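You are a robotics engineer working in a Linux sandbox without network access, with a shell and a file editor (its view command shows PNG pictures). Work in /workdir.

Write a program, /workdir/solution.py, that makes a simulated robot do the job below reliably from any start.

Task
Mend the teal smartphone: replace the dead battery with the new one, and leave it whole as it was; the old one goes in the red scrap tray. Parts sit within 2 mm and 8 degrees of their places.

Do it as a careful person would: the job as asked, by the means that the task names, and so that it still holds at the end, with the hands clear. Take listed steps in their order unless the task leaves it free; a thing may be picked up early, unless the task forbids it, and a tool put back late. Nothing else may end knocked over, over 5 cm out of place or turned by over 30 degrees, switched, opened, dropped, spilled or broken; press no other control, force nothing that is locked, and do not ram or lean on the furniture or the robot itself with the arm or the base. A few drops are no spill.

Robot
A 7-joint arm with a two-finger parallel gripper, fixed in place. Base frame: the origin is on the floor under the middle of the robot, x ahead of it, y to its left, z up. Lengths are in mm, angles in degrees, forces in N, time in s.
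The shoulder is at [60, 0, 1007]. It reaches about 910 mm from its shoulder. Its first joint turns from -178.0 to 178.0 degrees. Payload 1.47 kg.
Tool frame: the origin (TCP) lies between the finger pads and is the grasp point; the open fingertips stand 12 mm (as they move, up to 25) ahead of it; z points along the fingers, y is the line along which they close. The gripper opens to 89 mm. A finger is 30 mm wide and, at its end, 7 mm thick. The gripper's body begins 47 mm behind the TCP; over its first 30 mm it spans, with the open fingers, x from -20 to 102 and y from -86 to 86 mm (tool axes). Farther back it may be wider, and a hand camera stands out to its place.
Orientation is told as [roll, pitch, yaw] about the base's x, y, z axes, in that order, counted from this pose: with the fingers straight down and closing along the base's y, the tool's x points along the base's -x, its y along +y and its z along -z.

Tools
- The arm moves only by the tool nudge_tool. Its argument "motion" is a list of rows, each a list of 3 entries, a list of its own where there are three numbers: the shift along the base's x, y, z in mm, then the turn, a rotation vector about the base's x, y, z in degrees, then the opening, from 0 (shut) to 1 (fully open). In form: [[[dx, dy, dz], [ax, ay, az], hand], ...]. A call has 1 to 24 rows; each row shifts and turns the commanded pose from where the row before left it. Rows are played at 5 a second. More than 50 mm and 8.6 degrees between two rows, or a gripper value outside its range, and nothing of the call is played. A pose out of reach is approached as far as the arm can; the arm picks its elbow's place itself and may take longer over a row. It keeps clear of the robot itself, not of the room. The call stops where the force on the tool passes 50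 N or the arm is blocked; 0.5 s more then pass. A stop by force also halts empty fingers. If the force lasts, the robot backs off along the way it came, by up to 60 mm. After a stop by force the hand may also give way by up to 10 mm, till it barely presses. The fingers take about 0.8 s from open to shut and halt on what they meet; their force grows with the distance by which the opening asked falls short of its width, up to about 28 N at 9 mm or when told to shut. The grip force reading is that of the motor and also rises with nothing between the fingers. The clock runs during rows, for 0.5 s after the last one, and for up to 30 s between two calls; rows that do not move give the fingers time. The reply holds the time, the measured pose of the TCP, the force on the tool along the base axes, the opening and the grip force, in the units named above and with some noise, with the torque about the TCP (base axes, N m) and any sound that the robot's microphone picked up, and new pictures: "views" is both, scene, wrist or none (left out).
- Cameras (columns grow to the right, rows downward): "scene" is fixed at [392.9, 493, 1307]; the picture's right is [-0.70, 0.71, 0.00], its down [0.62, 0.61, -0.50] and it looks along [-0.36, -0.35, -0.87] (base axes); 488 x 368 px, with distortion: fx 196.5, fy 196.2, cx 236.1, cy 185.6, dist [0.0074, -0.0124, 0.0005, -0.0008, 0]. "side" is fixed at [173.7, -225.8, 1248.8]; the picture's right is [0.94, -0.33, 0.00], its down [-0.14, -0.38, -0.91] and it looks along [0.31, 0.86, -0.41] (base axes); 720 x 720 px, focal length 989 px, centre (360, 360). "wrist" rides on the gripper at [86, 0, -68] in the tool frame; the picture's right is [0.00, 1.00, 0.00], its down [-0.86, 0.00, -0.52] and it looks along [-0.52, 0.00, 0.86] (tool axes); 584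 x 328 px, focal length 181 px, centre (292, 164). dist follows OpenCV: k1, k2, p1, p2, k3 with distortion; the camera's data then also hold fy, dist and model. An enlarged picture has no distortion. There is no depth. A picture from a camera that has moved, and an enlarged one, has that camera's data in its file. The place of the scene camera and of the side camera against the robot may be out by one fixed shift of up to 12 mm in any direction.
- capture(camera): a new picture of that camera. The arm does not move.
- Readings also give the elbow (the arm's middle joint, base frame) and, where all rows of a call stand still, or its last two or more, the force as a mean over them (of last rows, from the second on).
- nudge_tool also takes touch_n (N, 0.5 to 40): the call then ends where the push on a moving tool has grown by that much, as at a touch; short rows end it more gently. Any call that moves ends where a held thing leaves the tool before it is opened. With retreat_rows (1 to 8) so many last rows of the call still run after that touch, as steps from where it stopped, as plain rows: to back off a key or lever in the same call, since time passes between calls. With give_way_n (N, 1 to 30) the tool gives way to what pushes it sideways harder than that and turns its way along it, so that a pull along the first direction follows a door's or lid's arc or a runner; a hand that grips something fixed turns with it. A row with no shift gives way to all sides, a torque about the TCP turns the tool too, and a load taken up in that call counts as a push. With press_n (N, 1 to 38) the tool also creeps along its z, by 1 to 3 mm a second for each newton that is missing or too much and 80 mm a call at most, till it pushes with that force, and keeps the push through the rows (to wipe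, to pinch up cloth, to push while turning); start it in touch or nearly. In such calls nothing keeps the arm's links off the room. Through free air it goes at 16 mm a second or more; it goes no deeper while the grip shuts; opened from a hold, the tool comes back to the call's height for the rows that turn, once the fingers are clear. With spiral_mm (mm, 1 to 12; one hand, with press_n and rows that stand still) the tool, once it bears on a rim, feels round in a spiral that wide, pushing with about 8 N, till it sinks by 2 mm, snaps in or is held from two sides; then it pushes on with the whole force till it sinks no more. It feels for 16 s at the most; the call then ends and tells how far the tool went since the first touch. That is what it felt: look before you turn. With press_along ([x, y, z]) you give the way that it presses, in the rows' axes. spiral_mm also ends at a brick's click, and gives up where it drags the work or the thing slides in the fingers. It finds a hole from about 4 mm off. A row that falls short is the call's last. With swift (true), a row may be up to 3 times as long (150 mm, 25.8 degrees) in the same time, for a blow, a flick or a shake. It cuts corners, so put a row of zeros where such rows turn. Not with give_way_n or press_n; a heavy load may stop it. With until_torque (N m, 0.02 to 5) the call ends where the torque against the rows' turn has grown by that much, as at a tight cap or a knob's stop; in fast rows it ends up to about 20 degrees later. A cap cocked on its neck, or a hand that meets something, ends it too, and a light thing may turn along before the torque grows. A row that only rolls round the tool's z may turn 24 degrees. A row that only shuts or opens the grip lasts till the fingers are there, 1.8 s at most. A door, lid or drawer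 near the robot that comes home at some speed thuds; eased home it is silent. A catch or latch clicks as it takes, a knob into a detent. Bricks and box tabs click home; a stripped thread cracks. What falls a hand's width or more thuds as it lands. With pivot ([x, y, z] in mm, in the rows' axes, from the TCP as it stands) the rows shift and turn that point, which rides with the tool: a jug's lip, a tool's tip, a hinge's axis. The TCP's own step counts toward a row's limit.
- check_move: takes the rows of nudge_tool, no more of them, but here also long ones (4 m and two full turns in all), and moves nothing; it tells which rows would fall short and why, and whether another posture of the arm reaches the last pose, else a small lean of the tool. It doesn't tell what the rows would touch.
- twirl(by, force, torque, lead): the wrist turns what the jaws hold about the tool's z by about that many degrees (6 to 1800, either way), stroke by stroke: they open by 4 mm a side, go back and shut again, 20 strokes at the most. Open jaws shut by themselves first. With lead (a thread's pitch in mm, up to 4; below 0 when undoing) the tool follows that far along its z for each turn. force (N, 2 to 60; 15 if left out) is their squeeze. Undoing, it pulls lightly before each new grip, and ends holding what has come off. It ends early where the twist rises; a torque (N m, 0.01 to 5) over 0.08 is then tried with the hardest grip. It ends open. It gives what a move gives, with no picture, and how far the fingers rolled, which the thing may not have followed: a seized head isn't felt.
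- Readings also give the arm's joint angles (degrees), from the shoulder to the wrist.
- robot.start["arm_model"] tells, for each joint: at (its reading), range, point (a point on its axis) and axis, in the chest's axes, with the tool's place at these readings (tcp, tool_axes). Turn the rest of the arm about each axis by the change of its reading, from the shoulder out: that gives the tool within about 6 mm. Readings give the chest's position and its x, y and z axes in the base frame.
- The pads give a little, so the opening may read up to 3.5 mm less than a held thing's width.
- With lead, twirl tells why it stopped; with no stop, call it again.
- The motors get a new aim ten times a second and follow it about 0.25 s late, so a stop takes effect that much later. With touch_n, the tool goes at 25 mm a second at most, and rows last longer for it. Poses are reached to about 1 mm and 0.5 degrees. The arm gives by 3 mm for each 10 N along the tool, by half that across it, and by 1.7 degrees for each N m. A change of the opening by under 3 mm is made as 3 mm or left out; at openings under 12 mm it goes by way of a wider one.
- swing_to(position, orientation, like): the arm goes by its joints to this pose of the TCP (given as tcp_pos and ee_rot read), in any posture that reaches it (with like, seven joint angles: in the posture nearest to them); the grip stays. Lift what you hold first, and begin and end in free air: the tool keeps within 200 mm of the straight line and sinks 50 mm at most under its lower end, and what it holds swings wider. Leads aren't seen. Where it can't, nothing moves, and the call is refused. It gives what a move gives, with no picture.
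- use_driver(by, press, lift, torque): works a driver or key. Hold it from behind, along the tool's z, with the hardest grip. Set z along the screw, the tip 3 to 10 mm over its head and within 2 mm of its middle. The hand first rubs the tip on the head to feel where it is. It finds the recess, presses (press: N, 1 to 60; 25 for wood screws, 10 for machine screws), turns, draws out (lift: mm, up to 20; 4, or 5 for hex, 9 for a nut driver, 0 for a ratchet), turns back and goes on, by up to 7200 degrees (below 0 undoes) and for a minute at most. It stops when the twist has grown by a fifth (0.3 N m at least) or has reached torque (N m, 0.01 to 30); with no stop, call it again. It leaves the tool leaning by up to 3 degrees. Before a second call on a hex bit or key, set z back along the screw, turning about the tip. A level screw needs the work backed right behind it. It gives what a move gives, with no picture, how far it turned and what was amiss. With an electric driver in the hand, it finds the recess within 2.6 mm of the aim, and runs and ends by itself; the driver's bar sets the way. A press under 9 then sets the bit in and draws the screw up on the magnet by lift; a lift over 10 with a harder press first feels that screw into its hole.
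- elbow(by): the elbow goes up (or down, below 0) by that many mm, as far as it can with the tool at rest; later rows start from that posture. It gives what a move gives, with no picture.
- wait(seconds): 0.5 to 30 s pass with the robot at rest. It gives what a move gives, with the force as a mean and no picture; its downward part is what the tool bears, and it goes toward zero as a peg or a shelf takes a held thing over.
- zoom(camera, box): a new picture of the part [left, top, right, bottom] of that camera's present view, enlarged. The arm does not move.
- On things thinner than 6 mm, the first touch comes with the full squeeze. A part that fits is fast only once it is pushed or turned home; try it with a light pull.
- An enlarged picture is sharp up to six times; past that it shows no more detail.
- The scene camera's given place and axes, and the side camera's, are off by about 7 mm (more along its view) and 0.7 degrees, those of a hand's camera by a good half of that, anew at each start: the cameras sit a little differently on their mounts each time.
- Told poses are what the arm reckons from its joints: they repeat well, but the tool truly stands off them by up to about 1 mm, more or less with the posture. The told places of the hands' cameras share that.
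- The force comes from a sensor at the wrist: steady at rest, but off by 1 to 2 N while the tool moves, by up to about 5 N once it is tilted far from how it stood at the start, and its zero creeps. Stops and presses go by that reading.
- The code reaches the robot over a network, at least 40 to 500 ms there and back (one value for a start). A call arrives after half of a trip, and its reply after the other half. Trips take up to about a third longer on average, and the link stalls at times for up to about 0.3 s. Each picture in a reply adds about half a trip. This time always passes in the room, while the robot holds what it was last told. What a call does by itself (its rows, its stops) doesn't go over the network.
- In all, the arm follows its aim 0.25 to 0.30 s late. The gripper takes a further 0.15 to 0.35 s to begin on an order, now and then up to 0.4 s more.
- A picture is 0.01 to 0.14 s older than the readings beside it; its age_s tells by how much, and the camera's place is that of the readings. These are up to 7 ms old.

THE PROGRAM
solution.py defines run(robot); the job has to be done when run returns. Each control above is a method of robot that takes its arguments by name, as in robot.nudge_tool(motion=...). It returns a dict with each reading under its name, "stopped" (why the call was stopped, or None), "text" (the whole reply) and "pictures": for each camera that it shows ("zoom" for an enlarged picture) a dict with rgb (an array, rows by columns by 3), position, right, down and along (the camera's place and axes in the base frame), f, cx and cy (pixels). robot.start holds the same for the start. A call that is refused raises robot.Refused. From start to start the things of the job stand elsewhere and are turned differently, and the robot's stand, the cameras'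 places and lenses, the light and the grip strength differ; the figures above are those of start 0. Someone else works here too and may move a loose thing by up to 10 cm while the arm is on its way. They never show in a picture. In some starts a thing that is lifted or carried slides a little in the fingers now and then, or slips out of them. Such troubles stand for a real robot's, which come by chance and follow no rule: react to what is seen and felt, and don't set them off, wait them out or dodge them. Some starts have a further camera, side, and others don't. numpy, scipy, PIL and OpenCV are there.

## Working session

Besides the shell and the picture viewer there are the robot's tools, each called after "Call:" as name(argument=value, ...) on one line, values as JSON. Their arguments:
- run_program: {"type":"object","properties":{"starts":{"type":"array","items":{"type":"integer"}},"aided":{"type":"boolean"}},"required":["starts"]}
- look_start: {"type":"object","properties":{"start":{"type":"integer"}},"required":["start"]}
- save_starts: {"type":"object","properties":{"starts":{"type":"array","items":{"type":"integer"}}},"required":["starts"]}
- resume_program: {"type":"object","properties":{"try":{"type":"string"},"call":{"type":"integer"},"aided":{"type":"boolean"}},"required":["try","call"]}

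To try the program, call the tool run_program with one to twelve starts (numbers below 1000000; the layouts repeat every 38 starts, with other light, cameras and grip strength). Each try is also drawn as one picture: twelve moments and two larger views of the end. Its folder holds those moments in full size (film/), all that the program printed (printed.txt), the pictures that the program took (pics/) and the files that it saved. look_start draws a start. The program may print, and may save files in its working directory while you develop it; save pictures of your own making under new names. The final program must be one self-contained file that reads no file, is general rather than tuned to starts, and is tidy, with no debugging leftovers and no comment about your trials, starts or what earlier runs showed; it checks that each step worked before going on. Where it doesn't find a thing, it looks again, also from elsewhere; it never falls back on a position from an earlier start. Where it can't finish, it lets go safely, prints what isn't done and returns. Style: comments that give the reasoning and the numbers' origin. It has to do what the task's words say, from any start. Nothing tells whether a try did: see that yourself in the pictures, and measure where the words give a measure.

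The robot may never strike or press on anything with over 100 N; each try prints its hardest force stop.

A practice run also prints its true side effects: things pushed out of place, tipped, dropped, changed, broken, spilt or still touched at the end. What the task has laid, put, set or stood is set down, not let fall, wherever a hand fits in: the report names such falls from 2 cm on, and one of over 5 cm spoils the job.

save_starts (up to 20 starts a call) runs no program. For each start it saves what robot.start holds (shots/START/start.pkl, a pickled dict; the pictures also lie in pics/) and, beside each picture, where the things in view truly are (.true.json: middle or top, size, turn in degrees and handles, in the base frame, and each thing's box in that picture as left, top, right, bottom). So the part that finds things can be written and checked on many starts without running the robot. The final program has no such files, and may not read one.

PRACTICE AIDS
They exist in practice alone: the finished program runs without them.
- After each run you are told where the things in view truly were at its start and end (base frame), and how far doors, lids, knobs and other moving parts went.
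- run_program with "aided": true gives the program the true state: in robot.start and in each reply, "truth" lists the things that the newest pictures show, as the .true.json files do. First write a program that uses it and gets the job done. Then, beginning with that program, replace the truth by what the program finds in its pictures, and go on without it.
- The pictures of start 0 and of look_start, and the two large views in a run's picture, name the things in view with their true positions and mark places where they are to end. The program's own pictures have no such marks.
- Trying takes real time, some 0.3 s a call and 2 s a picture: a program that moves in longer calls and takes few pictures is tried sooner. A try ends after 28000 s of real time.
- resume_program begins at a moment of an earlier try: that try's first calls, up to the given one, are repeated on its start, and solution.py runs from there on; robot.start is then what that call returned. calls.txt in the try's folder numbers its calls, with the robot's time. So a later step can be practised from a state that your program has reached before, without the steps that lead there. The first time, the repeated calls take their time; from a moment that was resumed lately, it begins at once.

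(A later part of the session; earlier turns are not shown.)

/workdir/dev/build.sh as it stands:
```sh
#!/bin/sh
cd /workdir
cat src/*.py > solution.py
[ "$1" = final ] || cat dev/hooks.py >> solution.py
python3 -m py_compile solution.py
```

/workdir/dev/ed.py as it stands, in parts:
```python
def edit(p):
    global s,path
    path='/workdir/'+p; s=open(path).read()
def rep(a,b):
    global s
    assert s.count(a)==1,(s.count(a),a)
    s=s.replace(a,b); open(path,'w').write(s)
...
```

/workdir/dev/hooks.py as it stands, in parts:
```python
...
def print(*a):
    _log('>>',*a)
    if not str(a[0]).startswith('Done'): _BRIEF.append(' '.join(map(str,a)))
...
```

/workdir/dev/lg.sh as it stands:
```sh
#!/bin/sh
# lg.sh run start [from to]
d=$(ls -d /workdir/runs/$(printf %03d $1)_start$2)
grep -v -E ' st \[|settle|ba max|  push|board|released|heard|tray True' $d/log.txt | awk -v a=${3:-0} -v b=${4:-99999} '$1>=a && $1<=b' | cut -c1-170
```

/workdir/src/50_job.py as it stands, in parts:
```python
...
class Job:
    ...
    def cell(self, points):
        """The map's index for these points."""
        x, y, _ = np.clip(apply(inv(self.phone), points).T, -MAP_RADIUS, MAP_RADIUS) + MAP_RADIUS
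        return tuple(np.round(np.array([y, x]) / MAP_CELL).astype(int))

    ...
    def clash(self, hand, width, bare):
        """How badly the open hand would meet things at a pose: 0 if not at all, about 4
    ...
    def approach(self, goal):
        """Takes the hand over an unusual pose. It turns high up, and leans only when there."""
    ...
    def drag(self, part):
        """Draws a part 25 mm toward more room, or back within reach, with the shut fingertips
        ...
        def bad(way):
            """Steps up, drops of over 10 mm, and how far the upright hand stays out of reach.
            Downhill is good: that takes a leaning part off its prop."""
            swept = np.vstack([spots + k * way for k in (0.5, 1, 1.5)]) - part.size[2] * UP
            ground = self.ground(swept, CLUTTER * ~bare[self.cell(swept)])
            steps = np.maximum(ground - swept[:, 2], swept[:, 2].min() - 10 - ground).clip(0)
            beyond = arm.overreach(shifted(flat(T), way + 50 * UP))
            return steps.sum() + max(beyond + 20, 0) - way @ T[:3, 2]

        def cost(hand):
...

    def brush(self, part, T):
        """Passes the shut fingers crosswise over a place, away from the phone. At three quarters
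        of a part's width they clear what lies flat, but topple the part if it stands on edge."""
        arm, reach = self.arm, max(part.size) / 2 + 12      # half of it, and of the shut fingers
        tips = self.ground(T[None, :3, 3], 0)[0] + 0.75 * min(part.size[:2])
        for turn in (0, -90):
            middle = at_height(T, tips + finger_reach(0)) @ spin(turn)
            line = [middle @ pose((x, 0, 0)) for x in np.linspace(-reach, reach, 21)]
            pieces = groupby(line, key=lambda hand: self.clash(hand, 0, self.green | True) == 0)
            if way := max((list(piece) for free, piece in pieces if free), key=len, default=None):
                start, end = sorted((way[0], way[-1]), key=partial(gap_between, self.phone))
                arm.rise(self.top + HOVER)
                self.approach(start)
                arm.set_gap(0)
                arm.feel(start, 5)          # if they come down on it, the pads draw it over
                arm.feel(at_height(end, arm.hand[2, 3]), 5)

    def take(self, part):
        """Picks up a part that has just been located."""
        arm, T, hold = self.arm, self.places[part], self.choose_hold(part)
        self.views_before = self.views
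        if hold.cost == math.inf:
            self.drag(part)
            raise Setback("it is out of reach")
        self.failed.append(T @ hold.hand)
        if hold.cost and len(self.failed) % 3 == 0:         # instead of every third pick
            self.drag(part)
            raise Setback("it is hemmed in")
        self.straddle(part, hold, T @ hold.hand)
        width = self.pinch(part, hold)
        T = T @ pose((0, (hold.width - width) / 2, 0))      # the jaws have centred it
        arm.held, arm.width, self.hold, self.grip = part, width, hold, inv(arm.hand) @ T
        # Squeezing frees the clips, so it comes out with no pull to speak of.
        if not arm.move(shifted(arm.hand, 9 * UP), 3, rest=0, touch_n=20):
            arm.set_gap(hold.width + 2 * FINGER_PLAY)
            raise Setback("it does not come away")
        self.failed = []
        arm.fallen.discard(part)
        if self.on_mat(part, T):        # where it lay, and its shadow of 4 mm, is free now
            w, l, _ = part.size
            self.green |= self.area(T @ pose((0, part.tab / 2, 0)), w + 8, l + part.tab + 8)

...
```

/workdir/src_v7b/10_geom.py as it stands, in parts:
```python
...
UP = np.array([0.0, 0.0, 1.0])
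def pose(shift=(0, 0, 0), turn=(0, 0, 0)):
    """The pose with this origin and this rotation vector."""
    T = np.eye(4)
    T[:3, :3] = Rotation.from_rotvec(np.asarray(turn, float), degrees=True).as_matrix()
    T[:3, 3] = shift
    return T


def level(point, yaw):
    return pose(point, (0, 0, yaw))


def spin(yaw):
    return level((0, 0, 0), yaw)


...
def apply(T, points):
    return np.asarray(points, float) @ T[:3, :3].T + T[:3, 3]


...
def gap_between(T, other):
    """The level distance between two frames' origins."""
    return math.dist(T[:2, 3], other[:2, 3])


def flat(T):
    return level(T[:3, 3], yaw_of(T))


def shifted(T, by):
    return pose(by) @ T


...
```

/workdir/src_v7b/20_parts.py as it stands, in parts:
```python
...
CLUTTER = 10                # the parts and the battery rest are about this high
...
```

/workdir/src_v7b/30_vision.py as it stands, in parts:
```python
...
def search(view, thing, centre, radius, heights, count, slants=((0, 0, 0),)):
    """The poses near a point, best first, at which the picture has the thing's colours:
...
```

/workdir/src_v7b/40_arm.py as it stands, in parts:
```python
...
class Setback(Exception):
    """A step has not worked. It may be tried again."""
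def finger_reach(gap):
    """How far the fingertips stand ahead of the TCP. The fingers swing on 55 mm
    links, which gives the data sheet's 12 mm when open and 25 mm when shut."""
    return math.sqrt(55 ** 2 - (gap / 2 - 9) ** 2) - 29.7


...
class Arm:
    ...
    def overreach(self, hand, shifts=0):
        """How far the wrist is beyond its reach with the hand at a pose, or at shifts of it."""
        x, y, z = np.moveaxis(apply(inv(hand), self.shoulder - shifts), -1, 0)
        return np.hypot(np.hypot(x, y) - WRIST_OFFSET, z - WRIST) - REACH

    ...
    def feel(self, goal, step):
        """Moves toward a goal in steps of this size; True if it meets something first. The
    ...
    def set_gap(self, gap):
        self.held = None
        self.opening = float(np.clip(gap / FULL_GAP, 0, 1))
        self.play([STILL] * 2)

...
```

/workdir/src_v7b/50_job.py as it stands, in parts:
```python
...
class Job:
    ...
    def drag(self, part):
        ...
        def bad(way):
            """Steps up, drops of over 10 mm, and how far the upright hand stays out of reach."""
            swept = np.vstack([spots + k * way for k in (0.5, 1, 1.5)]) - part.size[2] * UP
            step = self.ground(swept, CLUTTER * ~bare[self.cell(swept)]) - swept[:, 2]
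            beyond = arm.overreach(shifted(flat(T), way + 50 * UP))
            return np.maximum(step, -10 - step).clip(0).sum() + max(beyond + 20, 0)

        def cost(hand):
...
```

```bash
cd /workdir && sh dev/lg.sh 73 722 | head -80
```

```text
    97 #14  sight cover [-40.2 -76.1 -15.4   6.7 -37.8  18.2] q0.93 m0.87  n 413 T[-39, -75, -19] y19 t38
   105 #16  measure cover [-40.4 -75.1 -15.2   6.5 -37.8  18.4] q0.92 n 2 T[-39, -75, -19] y19 t38
   105 #17  HOLD cover turn 0 [ -2. -30.] cost 4.5 slope 47
   122 #28  >> Setback (take off the cover): the fingers do not get down beside it
   144 #41  sight cover [-40.2 -76.1 -15.4   6.8 -37.6  18. ] q0.94 m0.89  n 283 T[-39, -75, -19] y19 t38
   153 #43  measure cover [-40.5 -75.5 -15.4   6.8 -37.6  18.1] q0.74 n 2 T[-39, -75, -19] y19 t38
   153 #44  HOLD cover turn 0 [49. 30.] cost 5.0 slope 47
   171 #56  >> Setback (take off the cover): the fingers do not get down beside it
   192 #69  sight cover [-40.2 -75.8 -14.7   6.6 -37.8  18.4] q0.94 m0.89  n 289 T[-39, -75, -19] y19 t38
   200 #71  measure cover [-40.6 -75.1 -14.8   6.4 -37.8  18.3] q0.99 n 2 T[-39, -75, -19] y19 t38
   200 #72  HOLD cover turn 0 [-44.  30.] cost 5.0 slope 47
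   213 #80  >> Setback (take off the cover): it is hemmed in
   233 #92  sight cover [-39.6 -75.7 -15.    6.8 -37.7  18.6] q0.92 m0.87  n 285 T[-38, -75, -19] y19 t38
   242 #94  measure cover [-39.9 -75.1 -14.9   6.6 -37.8  18.8] q0.96 n 2 T[-38, -75, -19] y19 t38
   242 #95  HOLD cover turn 0 [ 9. 15.] cost 4.2 slope 41
   257 #105 straddle [-0.14  2.44  6.93  0.13 -0.02  0.07] F [0.3 0.3 0.2]
   259 #106   shut 60 59.9 [0.28 0.23 0.12]
   261 #107   shut 0 0.0 [-0.05 -1.08  0.93]
   263 #108   shut 68.0 67.5 [ 0.48 -0.07  0.8 ]
   263 #108 >> Setback (take off the cover): the fingers do not close on it
   283 #121 sight cover [-36.1 -71.7 -14.8   9.6 -37.3  26.8] q0.90 m0.85  n 275 T[-35, -71, -19] y28 t38
   292 #123 measure cover [-36.4 -71.3 -14.8   9.4 -37.3  26.9] q0.98 n 2 T[-35, -71, -19] y28 t38
   292 #124 HOLD cover turn 0 [-49. -30.] cost 5.0 slope 47
   312 #139 straddle [-0.17 -3.7   6.7  -0.13 -0.12  0.06] F [ 0.4 -0.1 -0.1]
   313 #140   shut 60 59.7 [ 0.41  0.   -0.15]
   315 #141   shut 0 0.0 [0.41 0.05 0.07]
   317 #142   shut 68.0 68.0 [ 0.5  -0.02 -0.11]
   317 #142 >> Setback (take off the cover): the fingers do not close on it
   339 #156 sight cover [-37.  -71.8 -15.4  12.  -36.7  33.6] q0.94 m0.89  n 274 T[-35, -70, -19] y35 t38
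   349 #158 measure cover [-37.5 -71.2 -15.5  12.  -36.8  33.6] q0.72 n 2 T[-35, -70, -19] y35 t38
   349 #159 HOLD cover turn 0 [ 44. -30.] cost 5.0 slope 47
   367 #168 DRAG from [ -37.4  -83.2   14.2   -0.2   -0.2 -179.8] to [-59.  -95.8  14.2] F [ 0.  -1.1  0.9]
   370 #169 DRAG end [ -58.7  -96.7   -2.8   -0.2   -0.2 -179.8] F [-0.1  0.   0.4] True
   370 #169 >> Setback (take off the cover): it is hemmed in
   395 #182 sight cover [-37.  -71.3 -14.6  11.8 -36.9  33.9] q0.95 m0.90  n 282 T[-35, -70, -19] y35 t38
   404 #184 measure cover [-37.3 -70.9 -14.5  11.8 -36.9  33.8] q0.96 n 2 T[-35, -70, -19] y35 t38
   404 #185 HOLD cover turn 0 [-4. 45.] cost 4.8 slope 56
   418 #194 straddle [ 0.24  5.38  5.33  0.07  0.08 -0.27] F [ 0.  -0.5 -0.2]
   420 #195   shut 60 60.5 [-0.05 -0.41 -0.2 ]
   422 #196   shut 0 0.0 [ 0.22 -2.19  2.2 ]
   424 #197   shut 68.0 68.0 [ 0.11 -0.49  0.11]
   424 #197 >> Setback (take off the cover): the fingers do not close on it
   445 #210 sight cover [-37.1 -70.6 -14.9  11.2 -36.8  31.5] q0.95 m0.90  n 282 T[-36, -70, -19] y33 t38
   454 #212 measure cover [-37.6 -70.4 -15.1  11.  -36.8  31.8] q0.93 n 2 T[-36, -70, -19] y33 t38
   454 #213 HOLD cover turn 0 [-26. -30.] cost 4.8 slope 47
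   474 #228 straddle [-0.52 -3.5   6.63  0.26  0.13 -0.11] F [ 0.2  0.4 -0.1]
   475 #229   shut 60 59.9 [ 0.24  0.27 -0.18]
   477 #230   shut 0 0.0 [ 0.34  0.08 -0.01]
   479 #231   shut 68.0 68.0 [ 0.34 -0.07  0.02]
   479 #231 >> Setback (take off the cover): the fingers do not close on it
   500 #244 sight cover [-39.7 -70.4 -15.3  16.4 -35.8  46.5] q0.93 m0.88  n 271 T[-39, -68, -19] y48 t38
   509 #246 measure cover [-40.3 -69.6 -15.1  16.2 -35.9  46.7] q0.87 n 2 T[-39, -68, -19] y48 t38
   509 #247 HOLD cover turn 0 [49. 30.] cost 5.0 slope 47
   522 #255 DRAG from [-40.  -69.   14.9  -0.1   0.2  45.1] to [-57.6 -86.7  14.9] F [ 0.3 -0.1  0.6]
   524 #256 DRAG end [-57.9 -87.4  -3.1  -0.1   0.2  45. ] F [0.2 0.1 0.1] True
   524 #256 >> Setback (take off the cover): it is hemmed in
   545 #268 sight cover [-40.2 -69.7 -14.6  15.9 -36.1  45.8] q0.92 m0.87  n 295 T[-39, -68, -19] y47 t38
   556 #270 measure cover [-40.6 -69.2 -14.4  15.9 -36.1  45.7] q0.97 n 2 T[-39, -68, -19] y47 t38
   556 #271 HOLD cover turn 0 [-49. -30.] cost 5.0 slope 47
   573 #282 straddle [ 0.72 -3.21  5.63  0.07 -0.1   0.09] F [0.5 0.3 0.2]
   574 #283   shut 60 59.9 [ 0.29  0.04 -0.14]
   576 #284   shut 0 0.0 [ 0.2  -0.13 -0.08]
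   578 #285   shut 68.0 68.3 [0.23 0.09 0.17]
   578 #285 >> Setback (take off the cover): the fingers do not close on it
   601 #299 sight cover [-41.7 -70.1 -15.1  18.4 -35.2  53.5] q0.92 m0.87  n 274 T[-40, -68, -19] y55 t38
   610 #301 measure cover [-41.9 -69.9 -15.1  18.4 -35.3  53.5] q0.92 n 2 T[-40, -68, -19] y55 t38
   610 #302 HOLD cover turn 0 [19. 45.] cost 5.0 slope 56
   630 #317 straddle [-0.41  5.8   6.55 -0.14 -0.03 -0.18] F [-0.2  0.3 -0.2]
   632 #318   shut 60 60.5 [-0.2   0.27 -0.33]
   634 #319   shut 0 0.0 [-0.18  0.22 -0.29]
   636 #320   shut 68.0 68.0 [-0.27  0.1  -0.27]
   636 #320 >> Setback (take off the cover): the fingers do not close on it
   660 #333 sight cover [-40.7 -69.5 -14.8  17.7 -35.2  50.1] q0.93 m0.88  n 288 T[-40, -68, -19] y52 t38
   670 #335 measure cover [-41.5 -69.1 -14.9  17.5 -35.3  50.4] q0.94 n 2 T[-40, -68, -19] y52 t38
   670 #336 HOLD cover turn 0 [-55. -15.] cost 4.8 slope 41
   683 #344 DRAG from [-41.1 -69.4  15.1   0.2  -0.   45. ] to [-58.8 -87.1  15.1] F [-0.2 -0.4  1.6]
   685 #345 DRAG end [-59.1 -86.9  -1.9  -0.2   0.2  45. ] F [-0.2  0.2  0.6] True
   685 #345 >> Setback (take off the cover): it is hemmed in
   685 #345 >> Not done: take off the cover; take out the coil plate; take out the connector bracket; put the dead battery in the scrap tray; fit the new battery; refit t
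   690 #349 >> Done: stand clear
```

View /workdir/runs/073_start722/film.png

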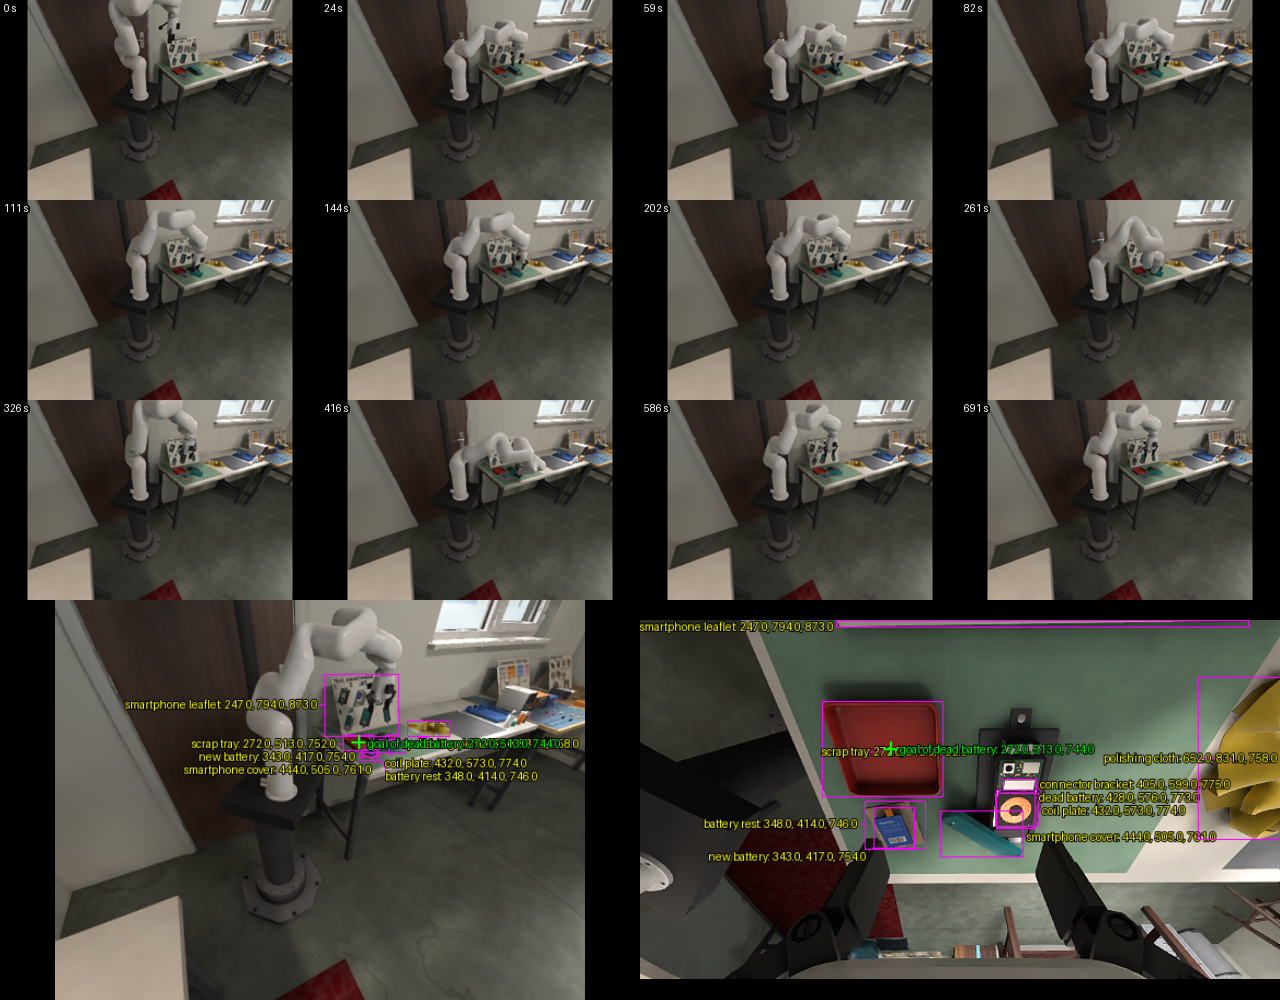

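```bash
cd /workdir && python3 - <<'E'
import glob,re,math
rows=[]
for d in sorted(glob.glob('runs/*/log.txt')):
    L=open(d).read().splitlines()
    last=None
    for i,l in enumerate(L):
        m=re.search(r'measure ([a-z ]+?) \[([^\]]+)\].* t(\d+)',l)
        if m: last=(m[1],[float(x) for x in m[2].split()],int(m[3]))
        if 'DRAG from' in l and last:
            nxt=None
            for l2 in L[i+1:]:
                m=re.search(r'measure ([a-z ]+?) \[([^\]]+)\].* t(\d+)',l2)
                if m and m[1]==last[0]: nxt=([float(x) for x in m[2].split()],int(m[3])); break
            if nxt:
                rows.append((d.split('/')[1],last[0],last[1][:3],last[2],round(math.dist(last[1][:2],nxt[0][:2])),nxt[1]))
for r in rows:
    if r[3]>=10: print(*r)
print(len(rows))
E
```

```text
053_start23 connector bracket [-6.1, -51.0, -3.9] 180 29 180
058_start137 connector bracket [-62.2, -31.3, -34.4] 180 0 150
064_start700 connector bracket [-4.1, -28.2, -0.8] 90 10 90
064_start704 connector bracket [-7.8, 35.4, 0.9] 11 2 6
064_start708 connector bracket [-1.8, 39.9, 0.6] 13 1 13
072_start722 cover [-40.4, -75.2, -15.0] 38 5 38
072_start722 cover [-41.8, -73.0, -14.9] 38 4 38
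072_start726 cover [32.5, -84.1, -15.3] 38 3 38
072_start726 cover [32.5, -80.9, -15.5] 38 13 39
072_start726 cover [39.4, -69.7, -15.5] 39 9 39
072_start726 cover [40.3, -61.2, -14.4] 39 8 39
072_start726 cover [41.1, -53.0, -14.2] 39 10 39
072_start726 cover [44.1, -43.0, -14.2] 39 11 39
073_start722 cover [-37.5, -71.2, -15.5] 38 0 38
073_start722 cover [-40.3, -69.6, -15.1] 38 0 38
37
```

```bash
cd /workdir && python3 - <<'E'
exec(open('/workdir/dev/ed.py').read())
edit('src/50_job.py')
rep('''            """Steps up, drops of over 10 mm, and how far the upright hand stays out of reach.
            Downhill is good: that takes a leaning part off its prop."""
            swept = np.vstack([spots + k * way for k in (0.5, 1, 1.5)]) - part.size[2] * UP
            ground = self.ground(swept, CLUTTER * ~bare[self.cell(swept)])
            steps = np.maximum(ground - swept[:, 2], swept[:, 2].min() - 10 - ground).clip(0)
            beyond = arm.overreach(shifted(flat(T), way + 50 * UP))
            return steps.sum() + max(beyond + 20, 0) - way @ T[:3, 2]
''','''            """Steps up, drops of over 10 mm, and how far the upright hand stays out of reach."""
            swept = np.vstack([spots + k * way for k in (0.5, 1, 1.5)]) - part.size[2] * UP
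            step = self.ground(swept, CLUTTER * ~bare[self.cell(swept)]) - swept[:, 2]
            beyond = arm.overreach(shifted(flat(T), way + 50 * UP))
            return np.maximum(step, -10 - step).clip(0).sum() + max(beyond + 20, 0)
''')
rep('''    def brush(self, part, T):
''','''    def shove(self, part):
        """Pushes a leaning part off its prop; on its face the pads would only slide. The shut
        fingers, 14 mm thick, go down behind its upper edge and 8 mm under it."""
        arm, T = self.arm, self.places[part]
        heading = math.degrees(math.atan2(T[1, 2], T[0, 2]))        # downhill
        corners = sorted(apply(T, part.corners()[::2]), key=lambda corner: corner[2])
        behind = pose((-part.size[2] - 10, 0, finger_reach(0) - 8))
        hands = [level(point, heading) @ behind @ spin(turn)
                 for point in np.linspace(*corners[2:], 9) for turn in (0, 180)]
        hand = min(hands, key=lambda H: self.clash(H, 0, self.green | True) + gap_between(H, T) / 20)
        self.approach(hand)
        arm.set_gap(0)
        arm.feel(hand, 5)
        arm.feel(shifted(arm.hand, apply(spin(heading), (45, 0, 0))), 5)

    def brush(self, part, T):
''')
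rep('''            self.drag(part)
            raise Setback("it is hemmed in")
''','''            rise = np.ptp(apply(T, part.corners()[::2])[:, 2])
            (self.shove if rise > CLUTTER + 5 else self.drag)(part)
            raise Setback("it is hemmed in")
''')
E
python3 dev/resumebuild.py 72 722 55 2 1 && echo built
```

```text
built
```

Call:
resume_program(try="072_start722", call=55, aided=true)

```text
start 722: the program ran to its end; ended at 324 s after 134 calls; force stops 0; side effects: none; picture: runs/074_start722/film.png
truly, at the start (base frame, mm): new battery middle [343.0, 417.0, 754.0], turned 56.0 degrees; smartphone cover middle [424.0, 580.0, 775.0], turned 45.0 degrees; red scrap tray top [272.0, 513.0, 744.0], turned 45.0 degrees; scrap tray middle [272.0, 513.0, 752.0], turned 45.0 degrees; battery rest middle [348.0, 414.0, 746.0], turned 56.0 degrees; door lever middle [-200.0, 538.0, 1021.0], turned to -0.0 degrees (shut 0.0, open 40.0)
truly, at the end (base frame, mm): new battery middle [343.0, 417.0, 754.0], turned 56.0 degrees; coil plate middle [432.0, 571.0, 774.0], turned 45.0 degrees; connector bracket middle [405.0, 599.0, 775.0], turned 45.0 degrees; smartphone cover middle [409.0, 363.0, 744.0], turned -45.0 degrees; dead battery middle [428.0, 576.0, 773.0], turned 45.0 degrees; red scrap tray top [272.0, 513.0, 744.0], turned 45.0 degrees; scrap tray middle [272.0, 513.0, 752.0], turned 45.0 degrees; battery rest middle [348.0, 414.0, 746.0], turned 56.0 degrees; smartphone leaflet middle [247.0, 794.0, 873.0], turned 46.0 degrees; polishing cloth middle [652.0, 831.0, 758.0], its own corners [[708.0, 819.0, 741.0], [695.0, 898.0, 751.0], [525.0, 826.0, 741.0], [667.0, 770.0, 741.0]], 24% lying open
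truly, parts that move: door lever turns from 0 (shut) to 40 (open) degrees: -0 at the start, -0 to -0 on the way, -0 at the end
the fingers do not close on it | it is hemmed in cpu 68
```

```bash
cd /workdir && sh dev/lg.sh 74 722 | head -40; python3 dev/resumebuild.py 72 726 49 2 1 && echo built
```

```text
    96 #14  sight cover [-40.3 -75.8 -15.1   6.5 -37.6  18.3] q0.91 m0.85  n 424 T[-39, -75, -19] y19 t38
   105 #16  measure cover [-40.3 -75.2 -14.9   6.3 -37.7  18.5] q0.98 n 2 T[-39, -75, -19] y19 t38
   105 #17  HOLD cover turn 0 [ 2. 30.] cost 4.5 slope 47
   121 #27  straddle [-0.2   3.86  5.28  0.14 -0.2   0.04] F [0.  0.3 0.1]
   122 #28    shut 60 59.9 [ 0.15  0.34 -0.02]
   124 #29  STOP stopped in row 2: the held thing left the tool; the commanded pose is now the measured one
   124 #29    shut 0 0.0 [-0.03 -0.18  0.24]
   126 #30    shut 68.0 67.5 [ 0.31 -0.01  0.18]
   126 #30  >> Setback (take off the cover): the fingers do not close on it
   147 #43  sight cover [-36.1 -71.9 -15.    9.5 -37.4  26.6] q0.95 m0.90  n 274 T[-35, -71, -18] y27 t38
   156 #45  measure cover [-36.4 -71.2 -14.8   9.4 -37.4  26.6] q0.95 n 2 T[-35, -71, -18] y27 t38
   156 #46  HOLD cover turn 0 [ 44. -30.] cost 5.0 slope 47
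   171 #55  straddle [-0.39 -3.36  5.6   0.02  0.2   0.02] F [ 0.1  0.4 -0.1]
   172 #56    shut 60 59.9 [ 0.16  0.35 -0.15]
   174 #57    shut 0 0.0 [0.02 0.15 0.12]
   176 #58    shut 68.0 68.0 [-0.03  0.19  0.11]
   176 #58  >> Setback (take off the cover): the fingers do not close on it
   198 #72  sight cover [-39.5 -77.7 -14.3   4.5 -39.9  12.3] q0.90 m0.85  n 293 T[-37, -77, -18] y13 t40
   207 #74  measure cover [-39.6 -77.2 -14.2   4.4 -39.9  12.4] q0.98 n 2 T[-37, -77, -18] y13 t40
   207 #75  HOLD cover turn 0 [-26. -30.] cost 4.8 slope 49
   224 #83  >> Setback (take off the cover): it is hemmed in
   248 #96  sight cover [-53.6 -78.7 -27.3   1.5  -8.3  18.7] q0.85 m0.80  n 325 T[-54, -79, -32] y19 t8
   258 #98  measure cover [-53.5 -78.6 -27.1   1.5  -8.3  18.6] q0.98 n 2 T[-54, -79, -32] y19 t8
   258 #99  HOLD cover turn 0 [-54.   0.] cost 4.5 slope 8
   275 #110 straddle [-0.14 -0.37  0.15 -0.25  0.07 -0.29] F [ 0.  -0.2  0.5]
   277 #111   shut 60 59.9 [-0.01 -0.16  0.45]
   279 #112   shut 0 59.1 [ 0.02 -0.01  0.38]
   280 #113 picked cover [ 0.04  0.4  -0.13  0.12 -0.07  0.11] 59.1
   280 #113 spot for cover [-164. -144.  -31.   -0.   -0.  -90.]
   310 #128 sight cover [-163.7 -143.4  -31.8   -0.1   -0.1  -89.8] q0.90 m0.90  n 338 T[-165, -144, -36] y-90 t0
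   320 #130 measure cover [-163.2 -143.6  -31.    -0.     0.   -89.8] q0.92 n 2 T[-165, -144, -36] y-90 t0
   320 #130 >> Done: take off the cover
   324 #132 >> Done: stand clear
built
```

Call:
resume_program(try="072_start726", call=49, aided=true)

```text
start 726: the program ran to its end; ended at 333 s after 145 calls; force stops 0; side effects: none; picture: runs/075_start726/film.png
truly, at the start (base frame, mm): new battery middle [370.0, 330.0, 754.0], turned 76.0 degrees; smartphone cover middle [424.0, 509.0, 775.0], turned 45.0 degrees; red scrap tray top [272.0, 442.0, 744.0], turned 45.0 degrees; door lever middle [-200.0, 467.0, 1021.0], turned to -0.0 degrees (shut 0.0, open 40.0); smartphone leaflet middle [239.0, 681.0, 873.0], turned 40.0 degrees; scrap tray middle [272.0, 442.0, 752.0], turned 45.0 degrees; door middle [-404.0, 263.0, 999.0], turned to 0.0 degrees (shut 0.0, open 100.0)
truly, at the end (base frame, mm): new battery middle [370.0, 330.0, 754.0], turned 76.0 degrees; coil plate middle [453.0, 532.0, 761.0], turned 44.0 degrees; connector bracket middle [405.0, 528.0, 775.0], turned 45.0 degrees; smartphone cover middle [490.0, 373.0, 744.0], turned -46.0 degrees; dead battery middle [428.0, 506.0, 773.0], turned 45.0 degrees; red scrap tray top [272.0, 442.0, 744.0], turned 45.0 degrees; scrap tray middle [272.0, 442.0, 752.0], turned 45.0 degrees; smartphone leaflet middle [239.0, 681.0, 873.0], turned 40.0 degrees; battery rest middle [376.0, 328.0, 746.0], turned 76.0 degrees; polishing cloth middle [652.0, 760.0, 758.0], its own corners [[708.0, 748.0, 741.0], [695.0, 827.0, 751.0], [525.0, 755.0, 741.0], [667.0, 699.0, 741.0]], 24% lying open
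truly, parts that move: door lever turns from 0 (shut) to 40 (open) degrees: -0 at the start, -0 to -0 on the way, -0 at the end; door turns from 0 (shut) to 100 (open) degrees: 0 at the start, 0 to 0 on the way, 0 at the end
the fingers do not get down beside it | it is hemmed in cpu 57
```

```bash
cd /workdir && python3 dev/resumebuild.py 72 727 446 9 2 && echo built
```

```text
built
```

Call:
resume_program(try="072_start727", call=446, aided=true)

```text
start 727: the program ran to its end; ended at 1545 s after 293 calls; force stops 0; side effects: none; picture: runs/076_start727/film.png
truly, at the start (base frame, mm): new battery middle [317.0, 319.0, 754.0], turned 59.0 degrees; smartphone cover middle [353.0, 509.0, 775.0], turned 45.0 degrees; red scrap tray top [201.0, 442.0, 744.0], turned 45.0 degrees; door lever middle [-271.0, 467.0, 1021.0], turned to -0.0 degrees (shut 0.0, open 40.0); scrap tray middle [201.0, 442.0, 752.0], turned 45.0 degrees; door middle [-475.0, 263.0, 999.0], turned to 0.0 degrees (shut 0.0, open 100.0)
truly, at the end (base frame, mm): new battery middle [357.0, 505.0, 773.0], turned 45.0 degrees; smartphone cover middle [353.0, 509.0, 775.0], turned 45.0 degrees; dead battery middle [205.0, 440.0, 746.0], turned -44.0 degrees; red scrap tray top [201.0, 442.0, 744.0], turned 45.0 degrees; scrap tray middle [201.0, 442.0, 752.0], turned 45.0 degrees; smartphone leaflet middle [198.0, 722.0, 873.0], turned 49.0 degrees; battery rest middle [323.0, 316.0, 746.0], turned 59.0 degrees; polishing cloth middle [582.0, 760.0, 758.0], its own corners [[637.0, 748.0, 741.0], [625.0, 827.0, 751.0], [454.0, 755.0, 741.0], [596.0, 699.0, 741.0]], 24% lying open
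truly, parts that move: door lever turns from 0 (shut) to 40 (open) degrees: -0 at the start, -0 to -0 on the way, -0 at the end; door turns from 0 (shut) to 100 (open) degrees: 0 at the start, 0 to 0 on the way, 0 at the end
 cpu 135
```

```bash
cd /workdir && sh dev/lg.sh 76 727 | head -60; python3 dev/resumebuild.py 72 726 49 2 9 && echo built
```

```text
   891 #14  sight cover [ -6.  -92.  -12.8  21.6  26.7 -64.2] q0.92 m0.85  n 443 T[-7, -90, -17] y-65 t32
   905 #18  measure cover [ -5.8 -92.4 -13.1  21.8  26.5 -64.2] q0.90 n 2 T[-7, -90, -17] y-65 t32
   905 #19  HOLD cover turn 0 [ 14. -15.] cost 4.5 slope 34
   928 #30  straddle [-0.65  0.89 -2.81 -0.13 -0.08  0.02] F [ 0.7 -0.7 -0.2]
   930 #31    shut 60 60.1 [ 0.81 -0.77 -0.25]
   932 #32    shut 0 59.1 [ 0.96 -0.82  0.01]
   934 #33  picked cover [ 0.42 -0.44  2.2  -0.06 -0.12  0.13] 59.1
   934 #33  spot for cover [120. -52. -31.   0.   0.  15.]
   969 #49  sight cover [120.1 -53.3 -31.   -0.1  -0.1  15.3] q0.89 m0.89  n 339 T[120, -54, -36] y15 t0
   978 #51  measure cover [120.5 -52.8 -30.9  -0.2  -0.   15.3] q0.90 n 2 T[120, -54, -36] y15 t0
   982 #53  measure coil plate [  0.5 -12.3  -2.    0.   -0.   -0.1] q0.30 n 2 T[36, -16, -19] y0 t51
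  1012 #61  sight coil plate [ 17.6 -72.1 -15.8  -0.    0.   -0.3] q0.36 m0.44 DOWN n 196 T[36, -16, -19] y0 t51
  1031 #66  sight coil plate none at [-290.   -5.  -33.] n 120 T[36, -16, -19] y0 t51
  1047 #70  sight coil plate [-261.2   20.    -6.7   -3.9  -58.2    0.8] q0.25 m0.33 DOWN n 102 T[36, -16, -19] y0 t51
  1061 #74  sight coil plate none at [-237.  113.   -1.] n 98 T[36, -16, -19] y0 t51
  1084 #80  sight coil plate [ 20.5  65.5 -23.4   0.1   0.1 179.3] q0.30 m0.41 DOWN n 154 T[36, -16, -19] y0 t51
  1097 #84  sight coil plate none at [245. -71. -17.] n 88 T[36, -16, -19] y0 t51
  1120 #90  sight coil plate [ -2.1 -66.8  -3.3   0.   -0.    0.3] q0.48 m0.49 DOWN n 173 T[36, -16, -19] y0 t51
  1146 #98  sight coil plate [   8.7   82.7   -3.7    0.     0.  -179.9] q0.35 m0.43 DOWN n 201 T[36, -16, -19] y0 t51
  1167 #105 sight coil plate none at [  52. -305.  -33.] n 88 T[36, -16, -19] y0 t51
  1181 #109 sight coil plate none at [  44. -270.  -17.] n 88 T[36, -16, -19] y0 t51
  1199 #113 sight coil plate none at [-270.   22.  -17.] n 132 T[36, -16, -19] y0 t51
  1218 #117 sight coil plate none at [-284.   12.  -33.] n 132 T[36, -16, -19] y0 t51
  1241 #123 sight coil plate [ 38.9 -15.8 -16.9   0.1  51.7   0.1] q0.75 m0.70  n 272 T[36, -16, -19] y0 t51
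  1249 #125 measure coil plate [ 39.  -15.9 -17.1   0.3  51.7   0.3] q0.80 n 2 T[36, -16, -19] y0 t51
  1263 #134 measure coil plate [ 38.9 -15.6 -17.    0.3  51.8   0.3] q0.79 n 2 T[36, -16, -19] y0 t51
  1263 #135 HOLD coil plate turn 270 [-6. 45.] cost 4.8 slope 7
  1290 #149 straddle [ 0.48  0.79 -2.63  0.37 -0.01  0.02] F [ 0.5 -0.7 -0.2]
  1292 #150   shut 51 50.8 [ 0.56 -0.72 -0.19]
  1294 #151   shut 0 50.2 [ 0.55 -0.71 -0.08]
  1296 #152 picked coil plate [-2.63  0.52  1.34  0.09  0.37  0.06] 50.2
  1296 #152 spot for coil plate [  52. -132.  -33.    0.    0.   -0.]
  1330 #166 sight coil plate [  52.1 -133.6  -33.2    0.    -0.1   -0.7] q0.96 m0.96  n 255 T[52, -134, -37] y-1 t0
  1338 #168 measure coil plate [  52.3 -133.3  -33.     0.1   -0.    -0.7] q1.00 n 2 T[52, -134, -37] y-1 t0
  1355 #177   shut 49 48.8 [ 0.35 -0.64  0.01]
  1357 #178   shut 0 47.9 [ 0.14 -1.    1.78]
  1359 #179 picked coil plate [-0.18  0.36 -0.69  0.07 -0.11  0.23] 47.9
  1364 #184 grip coil plate [ 0.36 -0.27 -0.78  0.14 -0.15  0.1 ] (0.72, 0.72, 31, 0.2) 47.9
  1403 #208 measure coil plate [ -0.5 -11.8  -1.9   0.   -0.   -0.4] q0.86 n 2 T[-1, -12, -6] y0 t0
  1417 #215 touch -0.46 F [ 0.08 -0.01  0.73]
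  1434 #226 measure cover [120.1 -52.6 -31.   -0.1  -0.   15.3] q0.91 n 2 T[120, -54, -36] y15 t0
  1452 #236   shut 60 60.1 [ 0.44 -0.54 -0.16]
  1453 #237   shut 0 58.7 [ 0.35 -0.5  -0.03]
  1455 #238 picked cover [-0.21 -0.11 -0.09 -0.08  0.11  0.19] 58.7
  1464 #244 grip cover [ 0.42 -0.4  -0.13 -0.05 -0.06  0.06] [0.96] 58.7
  1510 #273 measure cover [ 0.2 -0.1  0.1 -0.  -0.   0.1] q0.94 n 2 T[-1, 0, -5] y0 t0
  1522 #279 touch -0.3 F [-0.24 -0.26  0.54]
  1522 #279 >> Done: refit the cover
  1539 #289 measure dead battery [-160.5   55.4  -31.     0.    -0.1  -89. ] q0.88 n 2 T[-154, 56, -34] y-89 t0
  1539 #289 >> Done: see that the dead battery is still in the tray
  1544 #291 >> Done: stand clear
built
```

Call:
resume_program(try="072_start726", call=49, aided=true)

```text
start 726: the program ran to its end; ended at 1105 s after 600 calls; force stops 0; side effects: none; picture: runs/077_start726/film.png
truly, at the start (base frame, mm): new battery middle [370.0, 330.0, 754.0], turned 76.0 degrees; smartphone cover middle [424.0, 509.0, 775.0], turned 45.0 degrees; red scrap tray top [272.0, 442.0, 744.0], turned 45.0 degrees; door lever middle [-200.0, 467.0, 1021.0], turned to -0.0 degrees (shut 0.0, open 40.0); smartphone leaflet middle [239.0, 681.0, 873.0], turned 40.0 degrees; scrap tray middle [272.0, 442.0, 752.0], turned 45.0 degrees; door middle [-404.0, 263.0, 999.0], turned to 0.0 degrees (shut 0.0, open 100.0)
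truly, at the end (base frame, mm): new battery middle [428.0, 506.0, 773.0], turned 45.0 degrees; coil plate middle [433.0, 502.0, 774.0], turned 45.0 degrees; connector bracket middle [405.0, 528.0, 775.0], turned 45.0 degrees; smartphone cover middle [424.0, 509.0, 775.0], turned 45.0 degrees; dead battery middle [274.0, 443.0, 746.0], turned -45.0 degrees; red scrap tray top [272.0, 442.0, 744.0], turned 45.0 degrees; scrap tray middle [272.0, 442.0, 752.0], turned 45.0 degrees; smartphone leaflet middle [239.0, 681.0, 873.0], turned 40.0 degrees; battery rest middle [376.0, 328.0, 746.0], turned 76.0 degrees; polishing cloth middle [652.0, 760.0, 758.0], its own corners [[708.0, 748.0, 741.0], [695.0, 827.0, 751.0], [525.0, 755.0, 741.0], [667.0, 699.0, 741.0]], 24% lying open
truly, parts that move: door lever turns from 0 (shut) to 40 (open) degrees: -0 at the start, -0 to -0 on the way, -0 at the end; door turns from 0 (shut) to 100 (open) degrees: 0 at the start, 0 to 0 on the way, 0 at the end
the fingers do not get down beside it | it is hemmed in cpu 163
```

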